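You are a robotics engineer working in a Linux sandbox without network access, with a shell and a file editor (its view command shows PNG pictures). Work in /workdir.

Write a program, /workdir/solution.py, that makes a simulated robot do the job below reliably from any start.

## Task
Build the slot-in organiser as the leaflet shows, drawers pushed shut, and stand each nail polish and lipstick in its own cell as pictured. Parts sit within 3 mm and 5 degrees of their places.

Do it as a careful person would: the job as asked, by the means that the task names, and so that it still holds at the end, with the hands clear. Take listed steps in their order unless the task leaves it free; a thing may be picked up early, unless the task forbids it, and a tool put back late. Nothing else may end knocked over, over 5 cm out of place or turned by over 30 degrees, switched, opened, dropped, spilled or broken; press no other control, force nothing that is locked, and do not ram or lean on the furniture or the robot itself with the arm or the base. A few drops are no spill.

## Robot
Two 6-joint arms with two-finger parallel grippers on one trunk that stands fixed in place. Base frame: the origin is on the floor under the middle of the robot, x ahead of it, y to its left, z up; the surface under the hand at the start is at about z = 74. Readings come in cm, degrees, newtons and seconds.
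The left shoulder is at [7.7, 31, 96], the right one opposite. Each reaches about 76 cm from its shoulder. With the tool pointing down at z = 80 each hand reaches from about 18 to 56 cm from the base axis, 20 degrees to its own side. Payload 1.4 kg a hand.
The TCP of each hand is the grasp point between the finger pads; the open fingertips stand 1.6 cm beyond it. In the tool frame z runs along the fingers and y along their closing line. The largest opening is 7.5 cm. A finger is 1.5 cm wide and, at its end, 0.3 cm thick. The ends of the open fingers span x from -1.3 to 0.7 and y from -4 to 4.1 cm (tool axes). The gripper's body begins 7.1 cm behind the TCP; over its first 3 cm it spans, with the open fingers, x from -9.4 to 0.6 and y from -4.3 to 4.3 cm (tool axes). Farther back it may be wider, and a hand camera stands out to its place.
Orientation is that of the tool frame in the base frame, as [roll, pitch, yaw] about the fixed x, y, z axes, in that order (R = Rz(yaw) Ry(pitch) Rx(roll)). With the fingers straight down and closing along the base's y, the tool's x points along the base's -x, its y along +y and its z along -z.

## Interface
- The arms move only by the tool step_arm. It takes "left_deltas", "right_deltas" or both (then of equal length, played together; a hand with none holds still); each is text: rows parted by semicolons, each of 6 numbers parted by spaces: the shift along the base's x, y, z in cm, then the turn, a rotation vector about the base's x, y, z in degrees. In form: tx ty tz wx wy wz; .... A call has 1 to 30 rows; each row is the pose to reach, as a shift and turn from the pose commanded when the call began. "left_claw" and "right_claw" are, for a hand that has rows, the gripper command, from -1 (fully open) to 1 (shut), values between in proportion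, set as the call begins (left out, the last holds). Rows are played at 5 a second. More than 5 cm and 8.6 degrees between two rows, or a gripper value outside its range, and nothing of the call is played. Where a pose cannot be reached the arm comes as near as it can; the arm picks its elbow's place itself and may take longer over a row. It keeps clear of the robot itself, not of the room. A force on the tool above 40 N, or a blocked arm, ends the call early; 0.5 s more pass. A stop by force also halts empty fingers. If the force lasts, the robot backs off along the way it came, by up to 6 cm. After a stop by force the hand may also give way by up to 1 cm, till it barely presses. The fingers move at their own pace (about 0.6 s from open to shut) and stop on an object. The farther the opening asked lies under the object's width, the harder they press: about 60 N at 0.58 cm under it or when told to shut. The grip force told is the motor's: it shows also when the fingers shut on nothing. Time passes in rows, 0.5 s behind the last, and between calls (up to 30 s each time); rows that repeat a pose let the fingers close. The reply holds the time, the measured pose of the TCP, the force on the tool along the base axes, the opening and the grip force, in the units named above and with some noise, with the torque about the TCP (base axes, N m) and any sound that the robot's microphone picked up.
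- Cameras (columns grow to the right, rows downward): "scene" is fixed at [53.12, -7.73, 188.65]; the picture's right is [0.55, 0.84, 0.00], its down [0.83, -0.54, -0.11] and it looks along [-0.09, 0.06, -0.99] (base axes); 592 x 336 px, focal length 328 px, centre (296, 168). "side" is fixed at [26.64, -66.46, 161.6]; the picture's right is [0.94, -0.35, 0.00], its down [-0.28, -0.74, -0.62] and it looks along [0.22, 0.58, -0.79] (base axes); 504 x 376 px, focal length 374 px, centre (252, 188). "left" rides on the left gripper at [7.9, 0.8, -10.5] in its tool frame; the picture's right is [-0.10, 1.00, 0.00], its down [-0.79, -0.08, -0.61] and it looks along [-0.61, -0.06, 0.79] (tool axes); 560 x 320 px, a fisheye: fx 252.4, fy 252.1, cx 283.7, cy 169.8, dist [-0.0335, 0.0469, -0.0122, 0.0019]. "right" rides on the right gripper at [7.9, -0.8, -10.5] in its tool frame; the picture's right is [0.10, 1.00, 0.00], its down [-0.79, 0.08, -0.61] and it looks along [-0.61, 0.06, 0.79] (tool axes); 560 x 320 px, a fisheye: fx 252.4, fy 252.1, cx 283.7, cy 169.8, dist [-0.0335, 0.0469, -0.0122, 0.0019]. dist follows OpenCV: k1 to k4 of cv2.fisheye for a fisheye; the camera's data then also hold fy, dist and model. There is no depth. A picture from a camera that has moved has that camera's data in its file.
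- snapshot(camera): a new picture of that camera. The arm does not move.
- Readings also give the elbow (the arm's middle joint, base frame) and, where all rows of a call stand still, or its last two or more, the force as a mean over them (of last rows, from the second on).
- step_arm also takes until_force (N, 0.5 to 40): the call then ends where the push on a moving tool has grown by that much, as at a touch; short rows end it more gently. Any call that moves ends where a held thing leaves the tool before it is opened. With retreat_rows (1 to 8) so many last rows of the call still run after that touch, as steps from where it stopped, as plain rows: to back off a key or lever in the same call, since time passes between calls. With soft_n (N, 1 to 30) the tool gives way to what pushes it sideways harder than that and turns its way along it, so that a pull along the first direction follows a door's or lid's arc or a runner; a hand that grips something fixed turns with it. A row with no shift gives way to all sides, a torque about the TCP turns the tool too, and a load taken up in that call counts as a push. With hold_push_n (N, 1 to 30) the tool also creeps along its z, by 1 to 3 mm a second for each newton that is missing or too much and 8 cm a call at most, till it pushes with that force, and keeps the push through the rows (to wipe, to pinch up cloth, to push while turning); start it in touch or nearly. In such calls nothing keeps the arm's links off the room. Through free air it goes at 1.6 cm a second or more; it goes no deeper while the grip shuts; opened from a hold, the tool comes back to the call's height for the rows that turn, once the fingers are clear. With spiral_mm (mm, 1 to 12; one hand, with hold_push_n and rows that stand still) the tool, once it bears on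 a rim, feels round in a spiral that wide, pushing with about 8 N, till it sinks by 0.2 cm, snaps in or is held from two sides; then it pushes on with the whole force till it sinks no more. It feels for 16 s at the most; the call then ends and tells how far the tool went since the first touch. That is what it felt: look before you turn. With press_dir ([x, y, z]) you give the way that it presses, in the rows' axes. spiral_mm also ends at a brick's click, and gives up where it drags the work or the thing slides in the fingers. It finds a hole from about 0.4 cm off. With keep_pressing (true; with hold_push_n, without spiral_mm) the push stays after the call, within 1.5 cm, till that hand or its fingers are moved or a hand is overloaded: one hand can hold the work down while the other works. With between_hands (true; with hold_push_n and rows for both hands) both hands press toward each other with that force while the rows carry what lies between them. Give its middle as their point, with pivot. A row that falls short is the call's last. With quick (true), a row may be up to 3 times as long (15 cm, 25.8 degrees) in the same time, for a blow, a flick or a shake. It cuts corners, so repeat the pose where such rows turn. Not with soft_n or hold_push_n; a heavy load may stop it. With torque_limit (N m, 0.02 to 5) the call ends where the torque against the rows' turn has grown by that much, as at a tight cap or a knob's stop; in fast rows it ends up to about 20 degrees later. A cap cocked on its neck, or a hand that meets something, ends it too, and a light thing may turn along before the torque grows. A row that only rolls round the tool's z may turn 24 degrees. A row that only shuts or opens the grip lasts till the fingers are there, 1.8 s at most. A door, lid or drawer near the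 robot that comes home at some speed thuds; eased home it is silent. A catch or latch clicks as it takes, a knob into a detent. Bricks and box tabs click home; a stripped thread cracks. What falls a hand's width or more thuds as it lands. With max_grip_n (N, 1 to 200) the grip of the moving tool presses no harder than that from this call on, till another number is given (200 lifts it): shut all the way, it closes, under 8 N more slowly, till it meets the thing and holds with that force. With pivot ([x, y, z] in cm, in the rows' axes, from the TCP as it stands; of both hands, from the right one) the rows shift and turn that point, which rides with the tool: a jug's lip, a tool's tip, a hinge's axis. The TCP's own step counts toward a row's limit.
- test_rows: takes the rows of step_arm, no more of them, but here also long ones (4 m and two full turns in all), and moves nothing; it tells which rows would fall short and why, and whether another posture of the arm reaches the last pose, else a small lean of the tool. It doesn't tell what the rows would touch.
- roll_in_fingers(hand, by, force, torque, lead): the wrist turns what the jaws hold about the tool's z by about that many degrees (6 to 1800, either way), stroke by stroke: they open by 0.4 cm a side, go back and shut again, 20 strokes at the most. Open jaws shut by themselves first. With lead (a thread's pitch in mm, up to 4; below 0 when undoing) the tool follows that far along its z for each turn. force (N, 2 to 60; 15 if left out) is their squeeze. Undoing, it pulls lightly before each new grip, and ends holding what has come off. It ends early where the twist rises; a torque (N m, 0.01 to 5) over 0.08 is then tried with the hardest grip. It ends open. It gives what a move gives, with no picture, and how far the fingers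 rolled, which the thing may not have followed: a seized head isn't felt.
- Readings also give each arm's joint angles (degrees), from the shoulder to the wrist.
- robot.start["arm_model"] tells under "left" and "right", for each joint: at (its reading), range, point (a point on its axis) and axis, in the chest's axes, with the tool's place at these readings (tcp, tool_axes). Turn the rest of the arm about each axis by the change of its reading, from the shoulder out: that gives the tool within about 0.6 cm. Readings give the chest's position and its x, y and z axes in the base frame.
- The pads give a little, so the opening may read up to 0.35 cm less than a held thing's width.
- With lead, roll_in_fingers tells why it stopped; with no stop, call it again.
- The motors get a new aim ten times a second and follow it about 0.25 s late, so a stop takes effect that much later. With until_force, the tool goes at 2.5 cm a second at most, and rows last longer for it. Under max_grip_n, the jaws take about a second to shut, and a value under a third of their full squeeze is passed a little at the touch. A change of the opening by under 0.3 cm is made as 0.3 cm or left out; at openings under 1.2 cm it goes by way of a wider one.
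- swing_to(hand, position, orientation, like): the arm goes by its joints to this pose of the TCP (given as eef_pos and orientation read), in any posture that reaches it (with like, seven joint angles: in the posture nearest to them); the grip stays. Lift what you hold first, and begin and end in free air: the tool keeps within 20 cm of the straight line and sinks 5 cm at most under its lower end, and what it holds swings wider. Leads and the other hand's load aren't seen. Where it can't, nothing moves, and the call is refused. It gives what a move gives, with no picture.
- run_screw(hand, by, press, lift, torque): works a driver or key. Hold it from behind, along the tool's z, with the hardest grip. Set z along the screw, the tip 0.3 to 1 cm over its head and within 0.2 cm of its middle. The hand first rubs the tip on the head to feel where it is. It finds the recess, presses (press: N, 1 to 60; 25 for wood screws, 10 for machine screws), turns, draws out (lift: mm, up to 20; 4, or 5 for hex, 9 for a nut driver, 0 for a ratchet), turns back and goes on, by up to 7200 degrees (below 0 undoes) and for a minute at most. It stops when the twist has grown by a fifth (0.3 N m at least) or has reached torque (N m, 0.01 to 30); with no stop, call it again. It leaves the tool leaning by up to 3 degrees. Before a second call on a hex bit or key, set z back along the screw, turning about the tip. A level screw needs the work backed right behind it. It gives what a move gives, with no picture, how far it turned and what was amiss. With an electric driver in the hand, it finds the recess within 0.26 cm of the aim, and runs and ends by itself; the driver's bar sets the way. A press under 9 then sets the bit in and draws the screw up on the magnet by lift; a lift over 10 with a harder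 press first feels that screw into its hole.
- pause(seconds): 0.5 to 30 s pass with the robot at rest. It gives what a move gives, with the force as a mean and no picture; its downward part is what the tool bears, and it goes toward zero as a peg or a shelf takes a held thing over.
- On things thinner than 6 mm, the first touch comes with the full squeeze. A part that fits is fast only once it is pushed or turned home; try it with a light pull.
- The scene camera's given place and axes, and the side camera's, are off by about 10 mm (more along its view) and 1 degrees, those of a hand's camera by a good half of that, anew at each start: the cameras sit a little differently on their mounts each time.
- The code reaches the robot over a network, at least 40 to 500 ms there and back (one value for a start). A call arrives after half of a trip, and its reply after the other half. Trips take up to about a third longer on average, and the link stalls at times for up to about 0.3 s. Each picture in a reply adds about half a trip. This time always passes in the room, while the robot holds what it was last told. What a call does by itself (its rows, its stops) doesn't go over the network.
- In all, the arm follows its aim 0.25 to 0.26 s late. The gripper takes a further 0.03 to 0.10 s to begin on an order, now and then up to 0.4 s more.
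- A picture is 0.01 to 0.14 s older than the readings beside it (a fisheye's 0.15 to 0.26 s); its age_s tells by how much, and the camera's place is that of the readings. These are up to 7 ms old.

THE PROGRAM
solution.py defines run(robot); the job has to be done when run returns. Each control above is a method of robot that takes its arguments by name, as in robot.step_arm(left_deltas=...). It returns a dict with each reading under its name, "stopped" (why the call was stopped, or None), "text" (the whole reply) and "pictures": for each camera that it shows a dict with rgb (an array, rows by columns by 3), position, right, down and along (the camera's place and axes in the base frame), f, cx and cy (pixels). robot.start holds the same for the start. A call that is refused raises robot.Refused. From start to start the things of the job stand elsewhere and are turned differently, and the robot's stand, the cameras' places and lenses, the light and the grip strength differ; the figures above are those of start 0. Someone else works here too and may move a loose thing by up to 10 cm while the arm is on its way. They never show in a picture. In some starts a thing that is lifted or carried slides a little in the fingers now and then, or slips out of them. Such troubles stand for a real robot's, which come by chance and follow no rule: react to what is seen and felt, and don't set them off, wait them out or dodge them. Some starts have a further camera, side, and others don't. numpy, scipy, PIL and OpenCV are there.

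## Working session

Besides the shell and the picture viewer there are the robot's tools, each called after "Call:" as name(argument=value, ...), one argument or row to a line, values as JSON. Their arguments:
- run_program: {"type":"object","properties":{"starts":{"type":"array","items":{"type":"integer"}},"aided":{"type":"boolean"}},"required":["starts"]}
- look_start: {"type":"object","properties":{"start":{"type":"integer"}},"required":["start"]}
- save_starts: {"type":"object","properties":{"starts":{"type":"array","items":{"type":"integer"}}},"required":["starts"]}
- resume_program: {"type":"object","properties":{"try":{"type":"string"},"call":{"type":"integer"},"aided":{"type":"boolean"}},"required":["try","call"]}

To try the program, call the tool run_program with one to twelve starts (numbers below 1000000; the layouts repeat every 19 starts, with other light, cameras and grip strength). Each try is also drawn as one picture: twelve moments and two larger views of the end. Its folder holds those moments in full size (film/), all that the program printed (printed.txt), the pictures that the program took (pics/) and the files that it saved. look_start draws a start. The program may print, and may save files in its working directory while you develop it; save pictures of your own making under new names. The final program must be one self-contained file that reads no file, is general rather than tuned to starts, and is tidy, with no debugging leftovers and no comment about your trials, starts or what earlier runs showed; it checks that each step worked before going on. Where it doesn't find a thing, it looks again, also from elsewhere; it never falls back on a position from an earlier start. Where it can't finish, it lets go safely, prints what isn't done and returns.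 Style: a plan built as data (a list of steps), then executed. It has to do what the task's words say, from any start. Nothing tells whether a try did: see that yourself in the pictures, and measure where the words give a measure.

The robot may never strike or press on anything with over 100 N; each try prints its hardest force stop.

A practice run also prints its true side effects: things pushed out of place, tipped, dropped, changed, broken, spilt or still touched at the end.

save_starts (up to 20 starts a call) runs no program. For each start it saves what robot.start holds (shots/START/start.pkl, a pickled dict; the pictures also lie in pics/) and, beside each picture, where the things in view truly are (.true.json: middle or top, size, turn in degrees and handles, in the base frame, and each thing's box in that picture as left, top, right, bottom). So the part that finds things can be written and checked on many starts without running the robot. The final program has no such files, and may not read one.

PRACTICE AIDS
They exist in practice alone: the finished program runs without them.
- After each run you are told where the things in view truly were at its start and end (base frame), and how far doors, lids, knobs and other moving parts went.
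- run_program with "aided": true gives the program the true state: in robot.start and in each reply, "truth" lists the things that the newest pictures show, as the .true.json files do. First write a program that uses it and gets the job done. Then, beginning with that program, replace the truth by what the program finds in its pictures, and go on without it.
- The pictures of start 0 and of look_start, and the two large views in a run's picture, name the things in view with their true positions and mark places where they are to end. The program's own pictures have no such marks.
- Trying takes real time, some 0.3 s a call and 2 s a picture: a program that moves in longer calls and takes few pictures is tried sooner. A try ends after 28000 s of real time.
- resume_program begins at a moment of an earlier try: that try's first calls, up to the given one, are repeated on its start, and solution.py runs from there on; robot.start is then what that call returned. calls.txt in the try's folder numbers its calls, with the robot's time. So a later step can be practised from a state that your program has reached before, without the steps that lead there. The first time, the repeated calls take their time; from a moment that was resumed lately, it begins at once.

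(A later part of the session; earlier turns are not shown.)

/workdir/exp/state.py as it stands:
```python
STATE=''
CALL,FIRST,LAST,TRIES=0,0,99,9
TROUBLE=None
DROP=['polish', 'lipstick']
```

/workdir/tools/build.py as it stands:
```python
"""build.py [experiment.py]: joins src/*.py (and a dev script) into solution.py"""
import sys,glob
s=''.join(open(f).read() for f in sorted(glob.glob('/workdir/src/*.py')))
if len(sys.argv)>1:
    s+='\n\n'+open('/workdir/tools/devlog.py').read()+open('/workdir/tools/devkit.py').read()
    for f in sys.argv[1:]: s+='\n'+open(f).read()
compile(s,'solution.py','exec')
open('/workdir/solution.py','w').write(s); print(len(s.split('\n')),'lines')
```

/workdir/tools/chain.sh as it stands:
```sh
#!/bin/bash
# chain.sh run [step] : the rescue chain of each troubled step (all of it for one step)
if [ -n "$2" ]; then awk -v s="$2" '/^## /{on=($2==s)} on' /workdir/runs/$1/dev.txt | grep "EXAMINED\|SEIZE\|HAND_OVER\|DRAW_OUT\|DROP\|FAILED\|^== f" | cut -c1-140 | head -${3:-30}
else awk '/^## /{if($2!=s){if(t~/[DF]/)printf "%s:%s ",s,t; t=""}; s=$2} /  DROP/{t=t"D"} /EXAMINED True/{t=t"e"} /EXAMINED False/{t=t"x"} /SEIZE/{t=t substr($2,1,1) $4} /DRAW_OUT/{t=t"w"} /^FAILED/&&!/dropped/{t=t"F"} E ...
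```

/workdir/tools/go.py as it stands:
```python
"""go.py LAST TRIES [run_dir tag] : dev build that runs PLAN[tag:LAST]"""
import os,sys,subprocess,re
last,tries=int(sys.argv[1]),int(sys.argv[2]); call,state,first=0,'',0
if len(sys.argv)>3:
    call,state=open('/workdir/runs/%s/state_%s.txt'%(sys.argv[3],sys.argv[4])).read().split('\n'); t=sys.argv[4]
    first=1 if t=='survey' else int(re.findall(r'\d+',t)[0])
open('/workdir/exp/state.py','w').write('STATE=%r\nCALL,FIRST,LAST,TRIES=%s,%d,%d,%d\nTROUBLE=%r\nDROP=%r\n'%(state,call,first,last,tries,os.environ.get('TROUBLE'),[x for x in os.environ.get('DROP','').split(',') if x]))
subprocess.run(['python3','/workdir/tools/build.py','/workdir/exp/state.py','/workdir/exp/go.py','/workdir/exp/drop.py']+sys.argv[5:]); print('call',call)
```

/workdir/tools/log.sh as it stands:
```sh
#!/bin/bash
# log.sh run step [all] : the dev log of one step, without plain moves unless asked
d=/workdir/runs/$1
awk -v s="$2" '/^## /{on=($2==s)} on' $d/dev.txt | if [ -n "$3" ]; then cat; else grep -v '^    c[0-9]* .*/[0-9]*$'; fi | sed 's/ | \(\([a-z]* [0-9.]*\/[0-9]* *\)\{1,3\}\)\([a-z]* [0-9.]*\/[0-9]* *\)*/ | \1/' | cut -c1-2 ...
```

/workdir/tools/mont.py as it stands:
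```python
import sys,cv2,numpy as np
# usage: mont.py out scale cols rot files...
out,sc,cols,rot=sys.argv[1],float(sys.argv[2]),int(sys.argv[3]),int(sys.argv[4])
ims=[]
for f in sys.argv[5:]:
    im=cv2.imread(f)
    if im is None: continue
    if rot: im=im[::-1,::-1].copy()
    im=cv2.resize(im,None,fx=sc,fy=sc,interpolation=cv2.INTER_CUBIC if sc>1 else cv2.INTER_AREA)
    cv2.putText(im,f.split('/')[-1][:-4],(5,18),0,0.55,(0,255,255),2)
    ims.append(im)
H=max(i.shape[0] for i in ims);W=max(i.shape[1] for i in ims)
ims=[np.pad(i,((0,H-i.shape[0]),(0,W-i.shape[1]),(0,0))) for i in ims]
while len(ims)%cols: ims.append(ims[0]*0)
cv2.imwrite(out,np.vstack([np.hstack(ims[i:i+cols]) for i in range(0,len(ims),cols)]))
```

View /workdir/v/a.png

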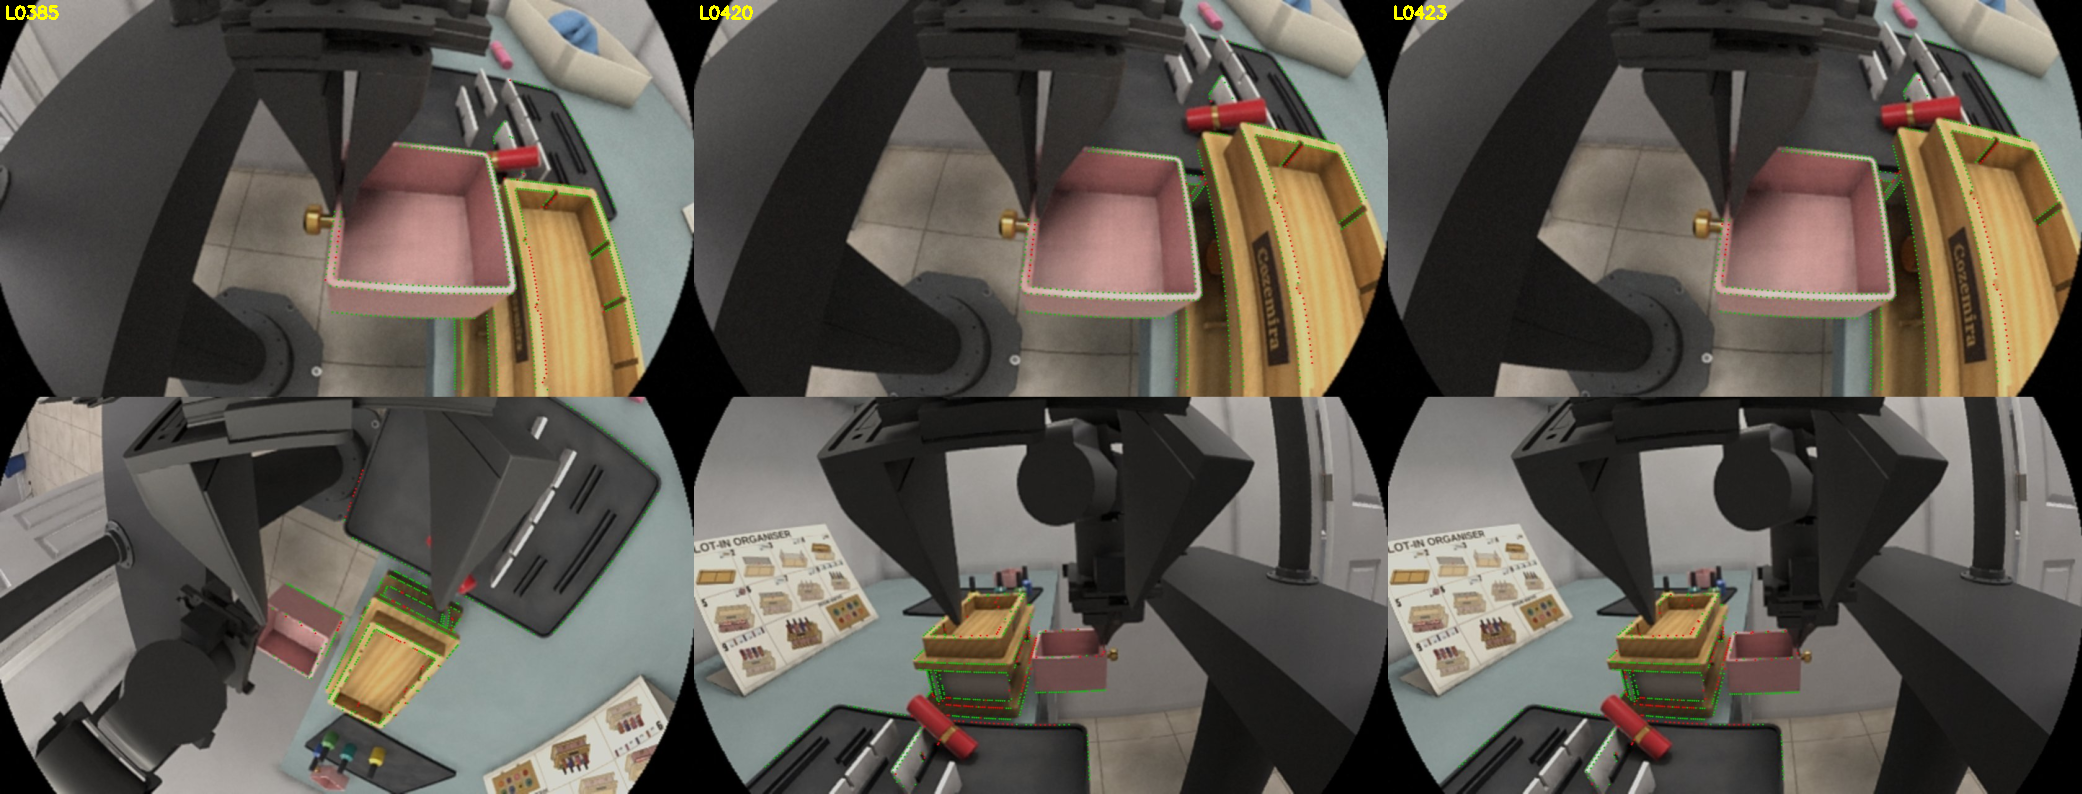

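```bash
cd /workdir && for s in 2 3; do bash tools/chain.sh 036_start63 $s 50; done; cat exp/drop.py; sed -n 1,60p exp/go.py
```

```text
  SEIZE right ways 0 cost 1.4 [0.0 -3.2 3.1] tool tilt 5
  SEIZE left ways 0 cost 1.0 [0.0 0.0 5.2] tool tilt 0
  DROP pink lipstick 5 [45.8 12.2 91.1]
FAILED dropped
== f2_0 call 42 cpu 22
  EXAMINED True pinlip c[50.7 9.1 75.2] yaw 59 tilt 90 err[-2.2 -9.6 -3.0] true yaw 174.0 tilt 0 z 73.7-76.7/[74.5, 81.9]
  SEIZE left ways 1 cost 1.8 [0.5 0.0 1.4] tool tilt 10
  SEIZE right ways 0 cost 2.3 [0.0 0.0 5.2] tool tilt 20
  DROP orange lipstick 6 [43.7 3.6 84.0]
FAILED dropped
== f2_1 call 103 cpu 41
  EXAMINED False oralip c[45.8 -4.5 77.7] yaw 45 tilt 0 err[-7.1 -23.2 -0.5] true yaw 174.0 tilt 0 z 74.0-81.4/[74.5, 81.9]
  EXAMINED False oralip c[80.5 -19.8 75.8] yaw -8 tilt 80 err[27.6 -38.5 -2.4] true yaw 174.0 tilt 0 z 73.9-77.8/[74.5, 81.9]
  EXAMINED False oralip c[48.5 -1.3 76.2] yaw -56 tilt 87 err[-4.4 -20.0 -2.0] true yaw 174.0 tilt 0 z 74.9-77.5/[74.5, 81.9]
  EXAMINED False oralip c[83.6 -21.1 75.9] yaw 115 tilt 74 err[30.7 -39.8 -2.3] true yaw 174.0 tilt 0 z 73.7-78.1/[74.5, 81.9]
  SEIZE left ways 0 cost 1.3 [0.0 0.0 5.2] tool tilt 0
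  DROP red lipstick 2 [53.2 18.7 82.6]
FAILED dropped
== f3_0 call 169 cpu 71
  EXAMINED True redlip c[54.0 18.0 77.7] yaw 43 tilt 55 err[-0.2 -0.1 0.2] true yaw 163.0 tilt 53 z 74.3-81.1/[74.4, 80.7]

_travel0=travel; DROPPED=set()
def travel(world,arm,goal):
    x=arm.holds
    if not x or x.name in DROPPED or not any(k in x.name for k in DROP): return _travel0(world,arm,goal)
    DROPPED.add(x.name); other=world.other(arm)
    poses=route(world,arm,goal,alone=not other.holds and not resting(other)); make_room(world,arm,poses)
    rows=paced(arm.aim,[arm.reading(T) for T in poses],3.0,7.0)
    rng=np.random.default_rng(int(abs(arm.read[0,3])*1000)); k=min(len(rows)-3,int(rng.choice([2,3,3,4,4,5,6,8,11])))
    world.play(arm,rows[:k]); dev('  DROP',x.name,k,f(x.centre,1))
    world.play(arm,rows[k:k+3],claw=float(1-2*(x.ways.width+1.0)/7.55)); world.grip(arm,0); arm.adrift=True
    raise Blocked('dropped')

_regroup0=regroup
def regroup(w,step,trouble,count=1):
    import traceback
    if not isinstance(trouble,Failed): print('BUG',''.join(traceback.format_exception(type(trouble),trouble,trouble.__traceback__))[-500:])
    str(trouble)=='dropped' or print('F',NOW[0],'c%d'%w.robot.n,str(trouble)[:60]); dev('FAILED',trouble); mark(w,'f%d_%d'%(NOW[0],NOW[2])); NOW[2]+=1
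    dev('##',NOW[0],NOW[1].action.__name__,*NOW[1].things,NOW[2])
    return _regroup0(w,step,trouble,count)
NOW=[0,None,0]
def run(robot):
    global ATTEMPTS
    robot=Logged(robot); ATTEMPTS=TRIES; e=None
    if STATE: robot.n=CALL; w=undump(robot,STATE)
    else: w=World(robot)
    if TROUBLE: e=Lost(w[TROUBLE]) if TROUBLE in w.things else Failed(TROUBLE)
    for k,s in list(enumerate(PLAN))[FIRST:LAST]:
        NOW[:]=k,s,0; dev('##',k,s.action.__name__,*s.things,0)
        e=carry_out(w,s,e)
        if e:
            print('GAVE UP',k,e); dev('FAILED',e); mark(w,'end')
            if s.vital: return
        else: mark(w,str(k+1))
    print('done to',LAST)
```

```bash
cd /workdir && cat src/65_find.py
```

```text
# ----------------------------------------------------------------------------------------------
# Finding things in a whole picture
# ----------------------------------------------------------------------------------------------

WORK_AREA = box(20, 85, -80, 70, 0, 0)[:, :2]
TABLE_COLOUR = np.array([138.0, 150.0, 147.0], np.float32)


def table_tint(picture):
    """How the table's colour in a picture differs from its true one; nothing if little of the table shows."""
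    spots = apply(inv(picture.T), list(itertools.product(range(38, 80), range(-70, 70), [TABLE])))
    pixels = picture.project(spots)
    colours = picture.colours(pixels[picture.inside(pixels) & (spots[:, 2] > 1)])
    colours = colours[(colours.max(1) > 80) & (colours[:, 0] < 1.15 * colours[:, 1])]
    if len(colours) < 500:
        return []
    usual = np.median(colours, 0)
    for _ in range(6):
        ratio = np.log((colours + 1) / (usual + 1))
        level = ratio.mean(1)
        weight = np.exp(-((ratio - level[:, None]) ** 2).sum(1) / 0.06**2 - (level / 0.35) ** 2) + 1e-9
        usual = weight @ colours / weight.sum()
    return [(usual / TABLE_COLOUR).astype(np.float32)]


def disc(radius):
    return cv2.getStructuringElement(cv2.MORPH_ELLIPSE, (2 * radius + 1,) * 2)


@functools.lru_cache
def samples(shape, grown):
    """Points on the convex surface round a shape, each with the normals on both its sides and its size: on the faces
    if the shape is not grown, else on its edges."""
    middle, rows = shape.skin.mean(0), []
    skin = middle + (shape.skin - middle) * (1 + 2 * grown / np.ptp(shape.skin, axis=0))
    hull = ConvexHull(skin)
    for index, (triangle, normal) in enumerate(zip(skin[hull.simplices], hull.equations[:, :3])):
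        area = np.linalg.norm(np.cross(*np.diff(triangle, axis=0))) / 2
        count = round(100 * area / hull.area + 0.4)
        for k in range(0 if grown else count):
            depth, across = math.sqrt((k + 0.5) / count), 0.618 * (k + index) % 1
            rows.append(np.r_[np.array([1 - depth, depth * across, depth * (1 - across)]) @ triangle, normal, -normal, area / count])
        for corner, neighbour in enumerate(hull.neighbors[index] if grown else ()):
            a, b = np.delete(triangle, corner, 0)
            count, other = math.ceil(math.dist(a, b) / 1.5), hull.equations[neighbour, :3]
            if neighbour > index and normal @ other < 0.999:
                rows += [np.r_[a + (k + 0.5) / count * (b - a), normal, other, math.dist(a, b) / count] for k in range(count)]
    return np.split(np.float32(rows), (3, 6, 9), axis=1)


class Search:
    """One picture taken from a known place, and the parts of it that are hidden or already accounted for."""

    def __init__(self, world, picture, T):
        self.world, self.picture, self.T, self.back = world, picture, T, inv(T)
        self.view = Body(picture, Node(T))
        self.pixels = np.stack(np.meshgrid(*map(np.arange, picture.size)), -1)
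        ground = self.ground(self.pixels, TABLE + 2)[..., :2]
        self.area = picture.inside(self.pixels, 1) & ((ground > WORK_AREA[0]) & (ground < WORK_AREA[1])).all(-1)
        self.screens = [Body(Gripper(arm.opening), Node(arm.T)) for arm in world.arms]
        self.hidden = ~picture.inside(self.pixels, 1)
        self.taken, self.owned, self.pale = np.zeros((3, *self.area.shape), bool)
        for arm, screen in zip(world.arms, self.screens):
            for lump in screen.what.lumps:
                self.hidden |= self.mask(apply(arm.T, lump.points), 2)
            for ball in arm.balls(arm.T, arm.opening):
                if ball[3] > 2 and np.linalg.norm(ball[:3] - T[:3, 3]) > 18:
                    self.hidden |= self.mask(ball[:3] + 0.75 * ball[3] * corners(box(-1, 1, -1, 1, -1, 1)))

    def ground(self, pixels, height):
        """Where the rays of pixels meet a level plane."""
        rays = self.picture.rays(pixels) @ self.T[:3, :3].T
        return self.T[:3, 3] + rays * (height - self.T[2, 3]) / np.minimum(rays[..., 2:], -0.05)

    def over_table(self, mask):
        """Those pixels of a mask that look at the table."""
        return self.pixels[mask][self.world.on_table(self.ground(self.pixels[mask], TABLE + 1)) > -2]

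    def figure(self, points):
        """The outline, in pixels, of the convex body round points of the room."""
        P = apply(self.back, points)
        if self.picture.fisheye:
            P = ((P[:, None] + P) / 2).reshape(-1, 3)
        P = P[P[:, 2] > 0.5]
        return cv2.convexHull(self.picture.project(P).astype(np.float32))[:, 0] if len(P) > 2 else None

    def mask(self, points, wider=0):
        mask, figure = np.zeros(self.area.shape, np.uint8), self.figure(points)
        if figure is not None:
            cv2.fillConvexPoly(mask, np.rint(np.clip(figure, -3000, 3000)).astype(np.int32), 1)
        return cv2.dilate(mask, disc(wider)) > 0

    def claim(self, thing):
        """Marks the pixels that a known thing may cover as taken, and those that have its colour too as owned. A fixture
        owns every pale patch that reaches into its middle."""
        points = thing.shape.skin if isinstance(thing.shape, Round) else corners(thing.shape.hull)
        if thing in self.world.fixtures:
            points = (thing.shape.skin - thing.middle) * (0.8, 0.8, 0.6) + thing.middle
            points = points[ConvexHull(points).vertices]
        mask = self.mask(apply(thing.T, points), 1)
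        self.owned[mask] |= likeness(thing.shape.material, self.picture.rgb[mask]) > 0.2
        if thing in self.world.fixtures:
            patches, _ = ndimage.label(likeness("white", self.picture.rgb) > 0.5)
            self.pale |= cv2.dilate(np.uint8(np.isin(patches, patches[mask]) & (patches > 0)), disc(2)) > 0
        self.taken |= mask

    def from_above(self, image, height):
        """An image of the picture laid out on a level plane: one cell for each centimetre of x and y."""
        spots = np.stack(np.meshgrid(np.arange(100), np.arange(200) - 100, [height], indexing="ij"), -1)[:, :, 0]
        P = apply(self.back, spots)
        pixels = self.picture.project(P)
        shown = self.picture.inside(pixels, 1) & (P[..., 2] > 1)
        return np.uint8(shown & (self.picture.colours(pixels, np.float32(image * ~self.hidden)) > 0.5))

    def table(self):
        """The cells of the table that show bare."""
        bare = cv2.morphologyEx(self.from_above(likeness("table", self.picture.rgb), TABLE), cv2.MORPH_OPEN, disc(1))
        patches, count = ndimage.label(bare)
        large = 1 + np.flatnonzero(ndimage.sum(bare, patches, range(1, count + 1)) > 150)
        return np.argwhere(np.isin(patches, large)) - (0, 100)

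    def fixtures(self):
        """Boxes round the large pale things on the table."""
        rgb = self.picture.rgb
        pale = (rgb.max(-1) > 100) & (likeness("table", rgb) < 0.3) & (likeness("wood", rgb) < 0.6) & ~self.taken
        cells = self.from_above(pale & (likeness("rose", rgb) < 0.5), TABLE + 3)
        cells *= self.world.on_table(np.moveaxis(np.indices(cells.shape), 0, -1) - (0, 100)) > 2
        cells = cv2.morphologyEx(cv2.morphologyEx(cells, cv2.MORPH_OPEN, disc(1)), cv2.MORPH_CLOSE, disc(2))
        found = []
        for outline in cv2.findContours(cells, cv2.RETR_EXTERNAL, cv2.CHAIN_APPROX_SIMPLE)[0]:
            if np.prod(cv2.minAreaRect(outline)[1]) > 480:
                filled = np.argwhere(cv2.fillConvexPoly(np.zeros_like(cells), cv2.convexHull(outline), 1)) - (0, 100)
                strips = [filled[filled[:, 0] // 3 == row] for row in np.unique(filled[:, 0] // 3)]
                boxes = [np.c_[[strip.min(0) - 0.5, strip.max(0) + 0.5], [0, 11]] for strip in strips]
                found.append(Thing("fixture", Solid("white", boxes, spacing=9)))
                found[-1].put(None, shift(z=TABLE), np.zeros(6))
        return found

    def colouring(self, thing):
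        """How much each pixel that is not accounted for looks like a thing, and which pixels are accounted for."""
        like = likeness(thing.shape.material, self.picture.rgb)
        unknown = self.hidden | self.taken & (self.owned | (like < 0.5) | (not thing.upset))
        if thing.shape.material == "white":
            unknown |= self.pale | (self.world.on_table(self.ground(self.pixels, TABLE)) < -3)
        return np.float32(like * ~unknown), unknown

    def covered(self, shape, grown, poses, image):
        """For many poses, the sum of an image over the figure of a shape, or along its outline if the shape is grown."""
        seen, (points, first, second, sizes) = np.float32(self.back @ poses), samples(shape, grown)
        sights = points - np.einsum("nji,nj->ni", seen[:, :3, :3], -seen[:, :3, 3])[:, None]
        first, second = (np.einsum("nkj,kj->nk", sights, normals) for normals in (first, second))
        weights = first * second < 0 if grown else np.maximum(second, 0) / np.linalg.norm(sights, axis=-1)
        pixels = self.picture.project(sights @ seen[:, :3, :3].swapaxes(1, 2))
        return (weights * self.picture.colours(pixels, image)) @ sizes[:, 0]

    def filling(self, thing, T):
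        """How well the figure of a thing at a pose fills a patch of its colour, and how much of the figure shows."""
        (like, unknown), points = self.colouring(thing), apply(T, thing.shape.skin)
        figure = self.mask(points)
        inside, ring = figure & ~unknown, self.mask(points, 7) & ~self.mask(points, 2) & ~unknown
        return like[inside].sum() / (inside.sum() + 1) - like[ring].sum() / (ring.sum() + 1), inside.sum() / (figure.sum() + 1)

    def guesses(self, thing):
        """Upright poses at which the thing's figure fills a patch of its colour, the best first, with their merits."""
        like, unknown = self.colouring(thing)
        seeds = like
        if thing.shape.material == "dark":
            like = np.float32((1 - likeness("table", self.picture.rgb)) * ~unknown)
        inner = np.where(unknown, np.float32(0.4), like)
        patches, _ = ndimage.label(ndimage.binary_dilation((seeds > 0.5) & self.area))
        found = []
        for index, place in enumerate(ndimage.find_objects(patches), 1):
            patch = self.pixels[place][(patches[place] == index) & (seeds[place] > 0.5)]
            found += self._laid(thing, patch, inner, like)
        return sorted(found, key=lambda guess: -guess[0])

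    def _laid(self, thing, patch, inner, like):
        middle = thing.shape.skin.mean(0)
        centre = self.ground(patch.mean(0), TABLE + middle[2])
        rim = max(2, round(0.8 * self.picture.f[0] / np.linalg.norm(centre - self.T[:3, 3])))
        found = []
        for yaw in [0] if isinstance(thing.shape, Round) else range(0, 90 if thing.shape is DRAWER else 180, 10):
            T = flat(*centre, yaw) @ pose(-middle)
            figure = self.figure(apply(T, thing.shape.skin))
            if figure is None or not 0.15 < len(patch) / (cv2.contourArea(figure) + 1) < 8:
                continue
            corner = np.floor(figure.min(0)).astype(int) - rim
            size = np.ceil(figure.max(0)).astype(int) + rim + 1 - corner
            stencil = np.zeros(size[::-1], np.uint8)
            cv2.fillConvexPoly(stencil, np.rint((figure - corner) * 16).astype(np.int32), 1, shift=4)
            ring = cv2.dilate(stencil, disc(rim)) - stencil
            play = np.abs(np.ptp(patch, axis=0) - np.ptp(figure, axis=0)).astype(int) // 2 + 2 * rim + size // 6
            merit = 0
            for image, kernel, sign in ((inner, cv2.erode(stencil, np.ones((2, 2))), 1), (like, ring, -1)):
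                window = cv2.warpAffine(image, np.c_[np.eye(2), play - corner], tuple((size + 2 * play).tolist()))
                merit += sign * cv2.matchTemplate(window, np.float32(kernel / max(1, kernel.sum())), cv2.TM_CCORR)
            _, best, _, at = cv2.minMaxLoc(merit)
            found.append((best, pose(self.ground(patch.mean(0) + at - play, centre[2]) - centre) @ T))
        return found

    def fitted(self, thing, T, others=()):
        """A pose drawn onto the edges in this picture and in those of other searches, and the share of its edges
        that they bear out."""
        node, fit, free = Node(T), Fit(), thing.upset
        screens = [Body(other.shape, Node(other.T)) for other in self.world.near(T[:3, 3]) if other is not thing and free]
        fit.tie(node, None, T, ALOFT / 1.5 if free else [0.6, 0.6, 0.02, 0.1, 0.1, 5], pose(thing.middle, T[:3, :3].T))
        for search in (self, *others):
            view = Body(search.picture, Node(search.T))
            fit.see(view, [Body(thing.shape, node)], search.screens + screens)
            if search is not self:
                fit.tie(view.node, None, search.T, [0.15, 0.15, 0.15, 0.3, 0.3, 0.3])
        fit.sweep(8 + 4 * free, 600 if free else 300).refine()
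        return node.T, fit.support()[0]

    def find(self, thing, near=None, within=1e3):
        """The best pose for a thing with its merit (2 at best), or None."""
        if thing.upset:
            return Hunt(thing, [self], near, within).best()
        tried, found = [], []
        for merit, T in self.guesses(thing):
            if merit < 0.3 or len(tried) > 3:
                break
            middle = apply(T, thing.middle)
            close = near is None or np.linalg.norm(middle[:2] - near[:2]) < within
            if close and all(max(apart(T, U) / np.array([2, 25])) > 1 for U in tried):
                tried.append(T)
                rise = (self.world.floor(middle) - TABLE) * (thing.shape.material != "dark")
                T, support = self.fitted(thing, pose((middle - self.T[:3, 3]) * rise / (middle[2] - self.T[2, 3])) @ T)
                found.append((merit + support, T))
        return max(found, key=lambda each: each[0], default=None)

    def share(self, material, thing):
        """Where the pixels of a material lie that show on a tray, in the tray's axes."""
        shown = self.mask(apply(thing.T, thing.shape.skin)) & ~self.hidden & (likeness(material, self.picture.rgb) > 0.5)
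        return apply(inv(thing.T), self.ground(self.pixels[shown], TABLE + 3))

    def sample(self, thing, T, points):
        """The colours at points of a thing that stands at T, or None if they are mostly out of sight. A knob cannot
        be told from what stands behind it."""
        P = apply(self.back @ T, points)
        pixels = self.picture.project(P)
        shown = self.picture.inside(pixels) & (P[:, 2] > 1) & ~thing.shape.hides(apply(inv(T), self.T[:3, 3]), points)
        shown &= self.picture.colours(pixels, np.float32(self.hidden | self.taken & (thing.shape is DRAWER))) < 0.1
        for other in self.world.near(T[:3, 3]):
            if other is not thing:
                shown &= ~other.shape.hides(apply(inv(other.T), self.T[:3, 3]), apply(inv(other.T) @ T, points))
        return self.picture.colours(pixels[shown]) if shown.mean() > 0.3 else None

    def slotted(self, thing, T):
        """How plainly each slot of a flat part at T stands out from the face on both its sides."""
        face = math.copysign(thing.shape.hull[1, 1] + 0.02, apply(inv(T), self.T[:3, 3])[1])
        for (x0, _, z0), (x1, _, z1) in thing.shape.cuts:
            lines = [self.sample(thing, T, np.linspace((x, face, z0 + 0.4), (x, face, z1 - 0.4), 8))
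                     for x in (x0 + x1) / 2 + np.linspace(-0.9, 0.9, 13)]
            if all(line is not None for line in lines):
                colours = np.array([line.mean(0) for line in lines])
                steps = [np.abs(colours[4:9] - beside).sum(1) for beside in (colours[:5], colours[8:])]
                yield np.minimum(*steps).max() / colours.max(0).sum()

    def facing(self, thing, T):
        """How well the picture agrees that a thing faces as it does at T, by its slots, knob, label, groove or band;
        0 if these are out of sight."""
        along = np.linspace(-1, 1, 20)[:, None] * (1, 0, 0)
        if thing.name in POLISHES:
            return 0.0
        if thing.name in RAILS:
            return np.mean([2 * mark - 0.12 for mark in self.slotted(thing, T)] or 0.0)
        if isinstance(thing.shape, Round):
            side = 1.12 * unit(apply(inv(T), self.T[:3, 3]) * (1, 1, 0))
            mark, plain = (side + (z + 0.7 * along[:, :1]) * UP for z in (BAND, thing.shape.hull[1, 2] - BAND))
        elif thing.shape is DRAWER:
            mark, plain = 0.4 * along + (0, -4.5, 2.92), 0.5 * along + 2.2 * np.sign(along) + (0, -4.5, 2.92)
        elif thing.shape is DECK:
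            mark, plain = 2.6 * along + (0, -4.72, 2.3), 1.5 * along + 5.5 * np.sign(along) + (0, -4.72, 2.3)
        else:
            mark, plain = (8 * along + (0, y, BASE_TOP + 0.02) for y in (GROOVE_Y, GROOVE_Y + 1.2))
        mark, plain = self.sample(thing, T, mark), self.sample(thing, T, plain)
        if mark is None or plain is None:
            return 0.0
        if isinstance(thing.shape, Round):
            return (np.ptp(mark, axis=0).sum() - np.ptp(plain, axis=0).sum()) / plain.mean(0).sum()
        if thing.shape is DRAWER:
            return likeness("wood", mark).mean() - likeness("wood", plain).mean() - 0.2
        return 0.85 - np.median(mark[:, 0]) / np.median(plain[:, 0])


class Hunt:
    """The search for a thing that may lie in any way, in some pictures: for the poses at which its figure covers most
    of what has its colour, and little else."""

    def __init__(self, thing, searches, near=None, within=1e3):
        self.thing, self.searches, self.near, self.within = thing, searches, near, within
        self.middle, self.size = thing.shape.skin.mean(0), np.ptp(thing.shape.skin, axis=0)
        self.images = [(like, ~unknown - like) for like, unknown in (search.colouring(thing) for search in searches)]
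        self.random = np.random.default_rng(len(searches))

    def _lowest(self, poses):
        return (self.thing.shape.skin @ poses[:, 2, :3].T).min(0) + poses[:, 2, 3]

    def _strewn(self, search, pixels, count):
        """Poses at random under some pixels, half of them with a face down."""
        angles = self.random.uniform(0, 360, (count, 3))
        angles[:, 1] = self.random.normal(0, 15, count)
        angles[::2, :2] = np.round(angles[::2, :2] / 90) * 90
        poses = np.tile(np.eye(4), (count, 1, 1))
        poses[:, :3, :3] = Rotation.from_euler("xyz", angles, degrees=True).as_matrix()
        poses[:, :3, 3] = -poses[:, :3, :3] @ self.middle
        heights = TABLE + self.random.exponential(1.0, count) - self._lowest(poses)
        poses[:, :3, 3] += search.ground(self.random.choice(pixels, count), heights[:, None])
        return poses

    def _jittered(self, poses, blur, count):
        jitter = blur * self.random.normal(size=(count, 6)) * (self.random.random((count, 6)) < 0.6)
        steps, levers = np.tile(np.eye(4), (count, 1, 1)), np.sqrt(self.size @ self.size - self.size**2) / 2
        steps[:, :3, :3] = Rotation.from_rotvec(jitter[:, 3:] / levers).as_matrix()
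        steps[:, :3, 3] = self.middle - steps[:, :3, :3] @ self.middle + 0.7 * jitter[:, :3]
        return np.vstack([poses, poses[np.arange(count) % len(poses)] @ steps])

    def merits(self, poses, strict=1.0):
        """How well the figure at each pose fits; the stricter, the more its outline counts."""
        shape, total = self.thing.shape, 0
        for search, (like, unlike) in zip(self.searches, self.images):
            total += search.covered(shape, 0, poses, like - (0.3 + strict) * unlike) / np.sort(self.size)[1:].prod()
            for grown, image in ((-0.15, unlike), (0.45, like)) if strict > 0.3 else ():
                total -= 0.6 * strict * search.covered(shape, grown, poses, image) / self.size.sum()
        height = self._lowest(poses) - TABLE
        far = 0 if self.near is None else np.linalg.norm(poses[:, :2, :3] @ self.middle + poses[:, :2, 3] - self.near[:2], axis=1)
        return total / len(self.searches) - ramp(height, 0, -2) - 0.2 * ramp(height, 1.3, 9) - ramp(far / self.within, 0.5, 2)

    def _leaders(self, poses, strict, count):
        """The best poses that differ from each other."""
        R, marks, chosen = poses[:, :3, :3], self.merits(poses, strict), []
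        bulk = ((R * self.size**2) @ R.swapaxes(1, 2)).reshape(-1, 9) / (4 * self.size.max())
        traits = np.c_[R @ self.middle + poses[:, :3, 3], bulk]
        while len(chosen) < count and np.isfinite(marks).any():
            chosen.append(np.argmax(marks))
            marks[np.linalg.norm(traits - traits[chosen[-1]], axis=1) < 1.2] = -np.inf
        return poses[chosen]

    def candidates(self):
        seeds = [(search, search.over_table(like > 0.5)) for search, (like, _) in zip(self.searches, self.images)]
        seeds = [(search, pixels) for search, pixels in seeds if len(pixels)]
        if not seeds:
            return []
        crowd = np.vstack([self._strewn(search, pixels, 5000 // len(seeds)) for search, pixels in seeds])
        for blur, count in zip(np.geomspace(1.5, 0.12, 12), (40, 30, 24, 18, 14, 10, 8, 6, 5, 5, 4, 4)):
            crowd = self._jittered(self._leaders(crowd, min(1.0, 0.4 / blur), count), blur, 1000)
        return self._leaders(crowd, 1.0, 4)

    def judged(self, T):
        """The merit (2 at best) of a pose after it has been drawn onto the edges, and that pose."""
        last = self.searches[-1]
        T, support = last.fitted(self.thing, T, self.searches[:-1])
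        fills, shown = np.transpose([search.filling(self.thing, T) for search in self.searches])
        return support + fills @ shown / max(shown.sum(), 0.7) - last.world.implausible(self.thing, T), T

    def best(self):
        """The best pose with its merit, or None."""
        found = [self.judged(T) for T in self.candidates()]
        return max(found, key=lambda each: each[0] + self.merits(each[1][None])[0], default=None)
```

```bash
cd /workdir && bash tools/chain.sh 036_start61; bash tools/log.sh 036_start61 19 all | grep -v "facing\|truth" | sed -n '/EXAMINED True/,$p' | cut -c1-165 | head -42
```

```text
3:l0Del0 17:r0Dxxxxer0 18:r0Der1l0Fl0F 19:r0Der0Fr0Fr0Fr0Fr0Fr0Fer0Fr0F 20:Fr0Der0 21:l0Del0 22:l0Del0 23:l0Del0 
  EXAMINED True blupol c[37.3 -27.1 77.8] yaw -145 tilt 43 err[3.2 -0.1 3.1] true yaw -74.0 tilt 134 z 73.5-82.1/[70.5, 78.9]
  SEIZE right ways 0 cost 4.3 [0.0 0.0 5.8] tool tilt 13
    c661 t1365 l n27 at[20.9 42.5 103.5] off[-0.09 -0.05 0.39 0.6 0.1 -0.0] F[-0 0 0] w7.46/0
    c662 t1368 r n13 at[40.2 -27.1 87.5] off[-0.04 0.14 0.26 0.1 -0.0 0.2] F[-1 0 0] w7.46/0
  L663 0.3s r[-0.24 -0.03 1.09 -0.2 -0.6 -0.5] | blupol 0.55/80 tra 0.95/47 grepol 0.89/21 
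    c664 t1371 r n4 at[40.2 -27.1 87.5] off[-0.02 0.14 0.24 0.1 -0.0 0.2] F[-1 0 -1] w3.57/0
    c665 t1372 r n6 at[39.6 -27.2 84.9] off[-0.07 0.01 0.39 -0.1 -0.0 0.1] F[-1 -1 0] w3.57/0
  L666 0.2s r[0.00 0.02 0.13 -0.1 -0.0 -0.1] | blupol 0.59/92 tra 0.89/39 bas 0.88/59 
    c667 t1376 r n9 at[38.9 -27.2 81.8] off[-0.02 0.04 0.21 -0.1 -0.3 0.1] F[1 -1 1] w3.57/0
    c668 t1377 r n4 at[38.9 -27.2 81.8] off[-0.03 0.04 0.20 -0.1 -0.3 0.1] F[0 0 -0] w0.00/44
    c669 t1378 r n2 at[38.9 -27.2 81.8] off[-0.03 0.05 0.20 -0.2 -0.3 0.0] F[0 1 -0] w3.60/0
    c670 t1381 r n8 at[39.7 -27.2 84.8] off[-0.12 0.03 -0.13 -0.2 0.1 0.1] F[-0 -0 -0] w3.60/0
    c671 t1382 r n4 at[39.9 -27.0 84.7] off[0.02 0.03 0.02 -0.1 -0.2 0.1] F[-1 -0 0] w3.60/0
  L672 0.3s r[-0.01 -0.02 0.02 0.1 0.0 0.0] | blupol 0.58/94 tra 0.79/40 bas 0.81/59 
    c673 t1385 r n10 at[38.9 -26.9 81.7] off[-0.09 0.06 0.10 -0.1 -0.1 0.3] F[-0 -0 0] w3.60/0
    c674 t1387 r n4 at[38.9 -27.0 81.6] off[-0.08 0.02 0.02 -0.1 -0.1 0.2] F[1 0 1] w0.00/43
    c675 t1388 r n2 at[38.9 -27.0 81.5] off[-0.14 0.04 -0.07 -0.0 -0.1 0.3] F[0 -1 0] w3.60/0
    c676 t1391 r n8 at[39.6 -26.9 84.5] off[-0.16 0.02 -0.03 -0.0 -0.1 0.0] F[-0 -0 -1] w3.60/0
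    c677 t1392 r n4 at[40.0 -27.5 84.8] off[0.03 -0.10 0.09 0.1 -0.3 0.4] F[1 1 1] w3.60/0
  L678 0.3s r[0.00 0.08 0.00 -0.0 0.1 -0.2] | blupol 0.54/92 tra 0.90/40 bas 0.85/60 
    c679 t1395 r n10 at[39.0 -27.5 81.5] off[0.01 0.08 0.12 0.2 -0.6 0.6] F[-0 0 0] w3.60/0
    c680 t1397 r n4 at[39.0 -27.5 81.5] off[-0.04 0.05 0.06 0.1 -0.5 0.6] F[-1 0 1] w0.00/44
    c681 t1398 r n2 at[39.0 -27.4 81.4] off[-0.04 0.11 -0.03 -0.0 -0.3 0.5] F[-0 0 1] w3.60/0
    c682 t1400 r n8 at[39.8 -27.4 84.3] off[-0.14 0.04 -0.19 0.0 0.4 0.4] F[0 0 0] w3.60/0
FAILED the fingers did not shut on the blue polish
== f19_1 call 682 cpu 135
## 19 fit_in blue polish 2
  L683 0.2s r[-0.00 -0.06 0.03 0.0 0.0 0.2] | blupol 0.57/95 tra 0.82/40 dec 0.98/147 
  SEIZE right ways 0 cost 5.4 [0.0 0.0 5.8] tool tilt 22
    c684 t1404 r n10 at[40.4 -29.4 88.3] off[-0.10 -0.09 -0.01 -0.2 -0.3 0.0] F[-1 -1 -1] w3.60/0
  L685 0.2s r[-0.02 -0.04 -0.24 0.2 0.0 -0.1] | blupol 0.60/78 tra 0.89/66 grepol 0.96/52 
    c686 t1407 r n10 at[39.7 -28.6 84.5] off[0.00 -0.00 0.20 -0.0 -0.6 0.3] F[0 -1 1] w3.60/0
  L687 0.2s r[0.05 -0.12 0.13 0.0 -0.1 0.1] | blupol 0.60/94 tra 0.71/39 grepol 0.91/32 
    c688 t1410 r n10 at[38.9 -27.6 81.5] off[0.01 -0.05 0.17 -0.2 -0.7 0.2] F[-0 0 1] w3.60/0
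    c689 t1412 r n4 at[38.8 -27.5 81.4] off[-0.12 0.06 -0.00 -0.1 -0.3 0.1] F[-0 1 0] w0.00/44
    c690 t1413 r n2 at[38.8 -27.5 81.3] off[-0.11 0.08 -0.02 -0.0 -0.1 0.1] F[-1 -1 1] w3.60/0
    c691 t1415 r n8 at[39.7 -28.4 84.5] off[0.01 0.09 -0.04 0.1 0.0 0.3] F[-1 1 0] w3.60/0
    c692 t1416 r n4 at[39.6 -28.4 84.6] off[-0.07 -0.00 -0.01 0.1 0.0 0.2] F[0 -0 0] w3.60/0
  L693 0.3s r[-0.00 0.05 0.05 -0.1 0.1 -0.2] | blupol 0.60/95 tra 0.67/37 grepol 0.89/40 
    c694 t1420 r n10 at[38.8 -27.6 81.6] off[-0.01 -0.05 0.14 -0.2 -0.1 0.3] F[0 1 1] w3.60/0
    c695 t1421 r n4 at[38.8 -27.5 81.6] off[-0.07 -0.00 0.11 -0.1 -0.1 0.1] F[0 0 -0] w0.00/44
    c696 t1423 r n2 at[38.7 -27.5 81.5] off[-0.12 0.04 -0.01 -0.1 -0.1 0.2] F[0 -1 1] w3.60/0
```

```bash
cd /workdir && ls runs/036_start61/L06[5-7]*; python3 tools/mont.py v/a.png 0.6 3 0 runs/036_start61/L0663.jpg runs/036_start61/L0666.jpg runs/036_start61/L0685.jpg
```

```text
runs/036_start61/L0651.jpg
runs/036_start61/L0654.jpg
runs/036_start61/L0658.jpg
runs/036_start61/L0660.jpg
runs/036_start61/L0663.jpg
runs/036_start61/L0666.jpg
runs/036_start61/L0672.jpg
runs/036_start61/L0678.jpg
```

View /workdir/v/a.png

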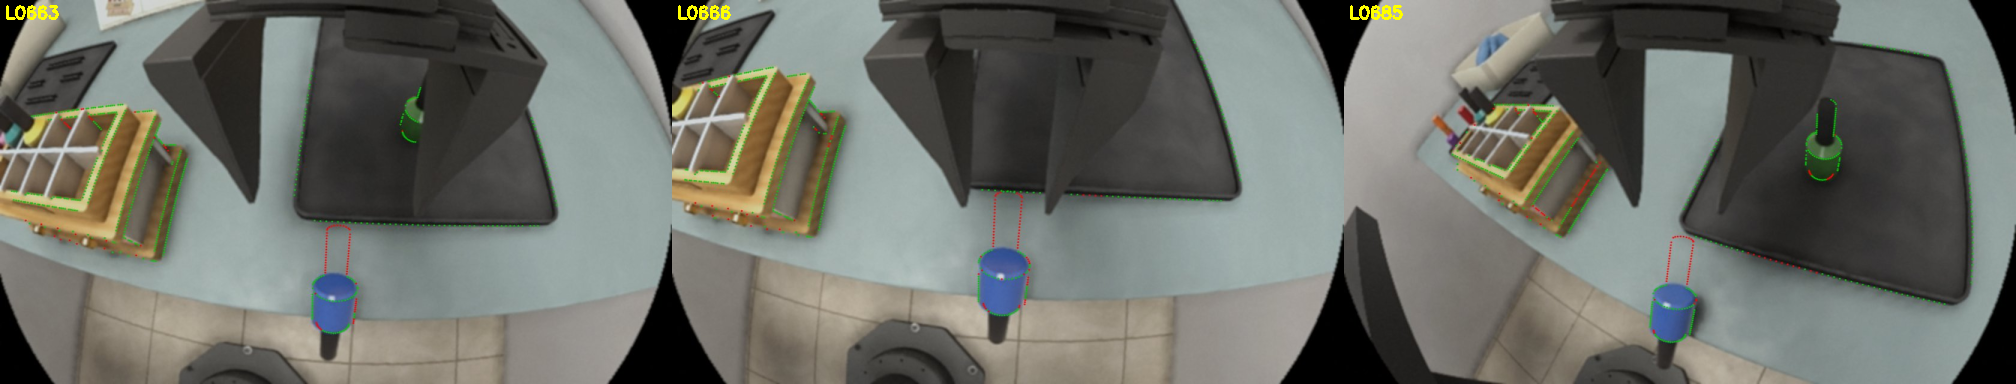

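```bash
cd /workdir && sed -n '/^class Round/,/^def /p' src/30_shapes.py | head -70; grep -n "POLISH\|LIPSTICK\|BAND" src/30_shapes.py; sed -n '/^def likeness/,/^$/p;/^MATERIALS/,/^$/p' src/20_cam.py src/30_shapes.py; bash tools/chain.sh 036_start64
```

```text
class Round:
    """A stack of upright cylinders, each given as (radius, z from, z to, whether it has the part's colour), on a
    foot of its own radius."""

    def __init__(self, material, foot, *drums):
        self.material, self.foot, self.drums = material, foot, drums
        self.boxes = np.array([slab(2 * r, 2 * r, z0, z1) for r, z0, z1, _ in drums])
        self.hull = np.array([self.boxes[:, 0].min(0), self.boxes[:, 1].max(0)])
        radius, z0, z1, _ = drums[0]
        self.skin = np.array([(radius * math.cos(a), radius * math.sin(a), z)
                              for a in np.arange(12) * math.pi / 6 for z in (z0, z1)])

    def outline(self, eye):
        """As for a solid: the two flanks of each cylinder, the rim of its top and the near rim of the foot.
        The near rim of a black cap does not show."""
        pieces, bearing, far = [], math.atan2(eye[1], eye[0]), math.hypot(eye[0], eye[1])
        for radius, z0, z1, coloured in self.drums:
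            seen = math.acos(min(1.0, radius / max(far, 1e-6)))
            for angle in (bearing - seen, bearing + seen) if seen else ():
                out = np.array([math.cos(angle), math.sin(angle), 0])
                pieces += [np.r_[radius * out + z * UP, UP, out, -out, not coloured]
                           for z in np.arange(z0 + 0.15, z1 - 0.1, 0.2)]
            for angle in np.arange(0, 2 * math.pi, 0.2 / radius):
                out = np.array([math.cos(angle), math.sin(angle), 0])
                near = bool(abs(wrap((angle - bearing) / RAD)) * RAD < seen)
                top, foot = (radius * out + z1 * UP, out + UP), (self.foot * out + 0.05 * UP, out - UP)
                for point, way in [top] * (coloured or not near) + [foot] * (coloured and near):
                    pieces.append(np.r_[point, np.cross(UP, out), way, -out, not coloured])
        pieces = np.array(pieces).reshape(-1, 13)
        return (*np.split(pieces[:, :12], 4, axis=1), np.where(pieces[:, 12], CAP, OUTER))

    def hides(self, eye, points):
        """As for a solid; the rounded foot hides nothing."""
        way, hidden = points - eye, np.zeros(len(points), bool)
        a, b = (way[:, :2] ** 2).sum(1) + 1e-12, way[:, :2] @ eye[:2]
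        rise = np.where(np.abs(way[:, 2]) < 1e-9, 1e-9, way[:, 2])
        for radius, z0, z1, _ in self.drums:
            z0 = max(z0, 1.0)
            root = np.sqrt(np.maximum(b * b - a * (eye[:2] @ eye[:2] - radius**2), 0))
            low, high = (z0 - eye[2]) / rise, (z1 - eye[2]) / rise
            enter = np.maximum((-b - root) / a, np.minimum(low, high))
            leave = np.minimum((-b + root) / a, np.maximum(low, high))
            hidden |= (enter < leave) & (enter < 1) & (leave > 0)
        return hidden


BASE_TOP, GROOVE_FLOOR, GROOVE_X, GROOVE_Y, SIDE_Y, SLOT = 1.6, 0.8, 8.9, 3.7, 0.1, 0.65
DECK_FLOOR, DECK_TOP, CELL_X, NOTCH = 1.0, 3.4, 4.4, 0.46


def grooves(z0, z1):
173:POLISH, LIPSTICK = [1.22, (1.53, 0, 3.45, True), (0.71, 4.5, 7.85, False)], [1.02, (1.09, 0, 7.4, True)]
174:BAND = 2.5
192:POLISHES = [colour + " polish" for colour in ("teal", "yellow", "blue", "green")]
193:LIPSTICKS = [colour + " lipstick" for colour in ("red", "pink", "purple", "orange")]
197:          **{name: Round(name.split()[0], *POLISH) for name in POLISHES},
198:          **{name: Round(name.split()[0], *LIPSTICK) for name in LIPSTICKS}}
212:          **{name: ("deck", shift(x, CELL_Y, DECK_FLOOR)) for name, x in zip(POLISHES, CELLS)},
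213:          **{name: ("deck", shift(x, -CELL_Y, DECK_FLOOR)) for name, x in zip(LIPSTICKS, CELLS)}}
2:r0Dxxx 3:l0Der0Del1 6:l0FFF 8:r0Fr0 16:F 17:r0DxxxxxxFxxxxF 18:FxxxxxFwFwFwFwFwF 19:Fr0Der1Fr1Fer2l1r0 20:r0Der1l0 21:l0Del1r1l0 22:l0Del1r0 
```

```bash
cd /workdir && grep -n "def likeness" -B22 -A14 src/20_cam.py | cut -c1-150; for s in 17 18; do bash tools/log.sh 036_start64 $s | grep "DROP\|EXAM\|find\|FAILED\|DRAW\|^==" | cut -c1-150 | head -36; done
```

```text
  DROP teal polish 5 [46.6 -50.6 88.6]
FAILED dropped
== f17_0 call 609 cpu 110
  EXAMINED False teapol c[46.8 -50.2 78.5] yaw -86 tilt 16 err[-0.6 -0.2 -0.0] true yaw -93.0 tilt 0 z 74.2-82.8/[74.5, 82.5]
  find teal polish 1.55 [45.7 -49.0 79.3] yaw 179 tilt 24
  EXAMINED False teapol c[46.6 -50.2 79.0] yaw -153 tilt 18 err[-0.8 -0.2 0.5] true yaw -93.0 tilt 0 z 74.7-83.4/[74.5, 82.5]
  find teal polish 1.30 [46.1 -51.9 77.1] yaw -19 tilt 96
  EXAMINED False teapol c[46.7 -50.4 78.6] yaw 29 tilt 1 err[-0.7 -0.4 0.1] true yaw -93.0 tilt 0 z 74.6-82.5/[74.5, 82.5]
  find teal polish 1.09 [47.5 -51.0 75.8] yaw -22 tilt 23
  EXAMINED False teapol c[46.8 -50.2 78.6] yaw 15 tilt 0 err[-0.6 -0.2 0.1] true yaw -93.0 tilt 0 z 74.7-82.5/[74.5, 82.5]
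  find teal polish 1.20 [46.0 -50.4 75.6] yaw 89 tilt 90
  EXAMINED False teapol c[46.8 -50.3 78.5] yaw -29 tilt 10 err[-0.6 -0.3 -0.0] true yaw -93.0 tilt 0 z 74.2-82.7/[74.5, 82.5]
  find teal polish -0.42 [45.3 -49.4 77.8] yaw 21 tilt 134
  find teal polish 1.33 [46.9 -50.2 74.2] yaw 118 tilt 3
  EXAMINED False teapol c[46.4 -50.0 80.2] yaw -19 tilt 17 err[-1.0 0.0 1.7] true yaw -93.0 tilt 0 z 75.9-84.5/[74.5, 82.5]
  find teal polish None
  find teal polish None
  find teal polish None
  find teal polish None
  find teal polish None
  find teal polish None
  find teal polish None
  find teal polish None
  find teal polish None
FAILED the teal polish is nowhere to be seen
== f17_1 call 675 cpu 142
  EXAMINED False teapol c[46.4 -50.0 80.2] yaw -19 tilt 17 err[-1.0 0.0 1.7] true yaw -93.0 tilt 0 z 75.9-84.5/[74.5, 82.5]
  find teal polish 1.78 [45.0 -47.9 82.9] yaw -40 tilt 158
  EXAMINED False teapol c[46.6 -50.3 77.7] yaw 101 tilt 159 err[-0.8 -0.3 -0.8] true yaw -93.0 tilt 0 z 73.3-82.1/[74.5, 82.5]
  find teal polish 1.06 [46.1 -50.5 75.9] yaw -123 tilt 59
  EXAMINED False teapol c[46.7 -49.8 81.4] yaw -60 tilt 13 err[-0.7 0.2 2.9] true yaw -93.0 tilt 0 z 77.1-85.6/[74.5, 82.5]
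  find teal polish 0.95 [47.1 -49.4 76.7] yaw 35 tilt 41
  find teal polish 1.32 [47.8 -50.4 75.3] yaw -122 tilt 21
  EXAMINED False teapol c[46.4 -50.4 79.0] yaw -122 tilt 21 err[-1.0 -0.4 0.5] true yaw -93.0 tilt 0 z 74.6-83.4/[74.5, 82.5]
  find teal polish -0.40 [45.1 -49.4 78.1] yaw 34 tilt 135
  find teal polish 0.65 [48.3 -49.5 75.8] yaw -71 tilt 80
FAILED the teal polish is nowhere to be seen
== f18_0 call 724 cpu 162
  EXAMINED False teapol c[46.6 -50.2 78.5] yaw -152 tilt 27 err[-0.8 -0.2 -0.0] true yaw -93.0 tilt 0 z 74.0-82.9/[74.5, 82.5]
  find teal polish 1.68 [46.5 -50.0 77.0] yaw -167 tilt 29
  EXAMINED False teapol c[46.6 -50.4 78.7] yaw -34 tilt 1 err[-0.8 -0.4 0.2] true yaw -93.0 tilt 0 z 74.7-82.6/[74.5, 82.5]
  find teal polish 0.70 [47.3 -51.1 76.3] yaw -159 tilt 50
  find teal polish 0.61 [45.2 -48.8 82.4] yaw 7 tilt 158
  find teal polish None
  find teal polish 0.90 [46.0 -49.1 77.3] yaw -86 tilt 46
  find teal polish 1.48 [46.7 -50.3 75.2] yaw -138 tilt 54
  EXAMINED False teapol c[46.7 -50.4 78.6] yaw 42 tilt 0 err[-0.7 -0.4 0.1] true yaw -93.0 tilt 0 z 74.6-82.5/[74.5, 82.5]
  find teal polish None
  find teal polish None
  find teal polish None
  find teal polish None
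  find teal polish None
  find teal polish None
  find teal polish None
  find teal polish None
  find teal polish None
  find yellow polish 1.03 [82.6 -18.9 76.3] yaw -171 tilt 84
  EXAMINED False yelpol c[83.2 -22.8 76.7] yaw -171 tilt 84 err[40.6 6.7 -1.3] true yaw 44.0 tilt 0 z 74.5-79.0/[74.0, 82.0]
  find yellow polish 0.79 [86.6 -17.9 75.8] yaw 178 tilt 95
  find yellow polish 0.55 [85.4 -22.6 77.5] yaw 16 tilt 111
  find yellow polish 0.87 [42.3 -29.7 75.1] yaw -108 tilt 32
  find yellow polish None
  find yellow polish 0.97 [88.6 -18.4 75.0] yaw 12 tilt 32
  find yellow polish 0.76 [88.4 -19.3 75.9] yaw 167 tilt 88
  find yellow polish 0.14 [46.9 37.8 76.5] yaw -154 tilt 76
  find yellow polish 1.01 [89.8 -25.3 76.6] yaw 138 tilt 101
  EXAMINED False yelpol c[87.7 -28.5 75.8] yaw 138 tilt 101 err[45.1 1.0 -2.2] true yaw 44.0 tilt 0 z 73.0-78.7/[74.0, 82.0]
  find yellow polish None
  find yellow polish None
  find yellow polish 0.67 [89.6 -31.7 74.2] yaw 180 tilt 6
  find yellow polish None
  find yellow polish -0.53 [43.7 40.8 75.5] yaw 18 tilt 20
```

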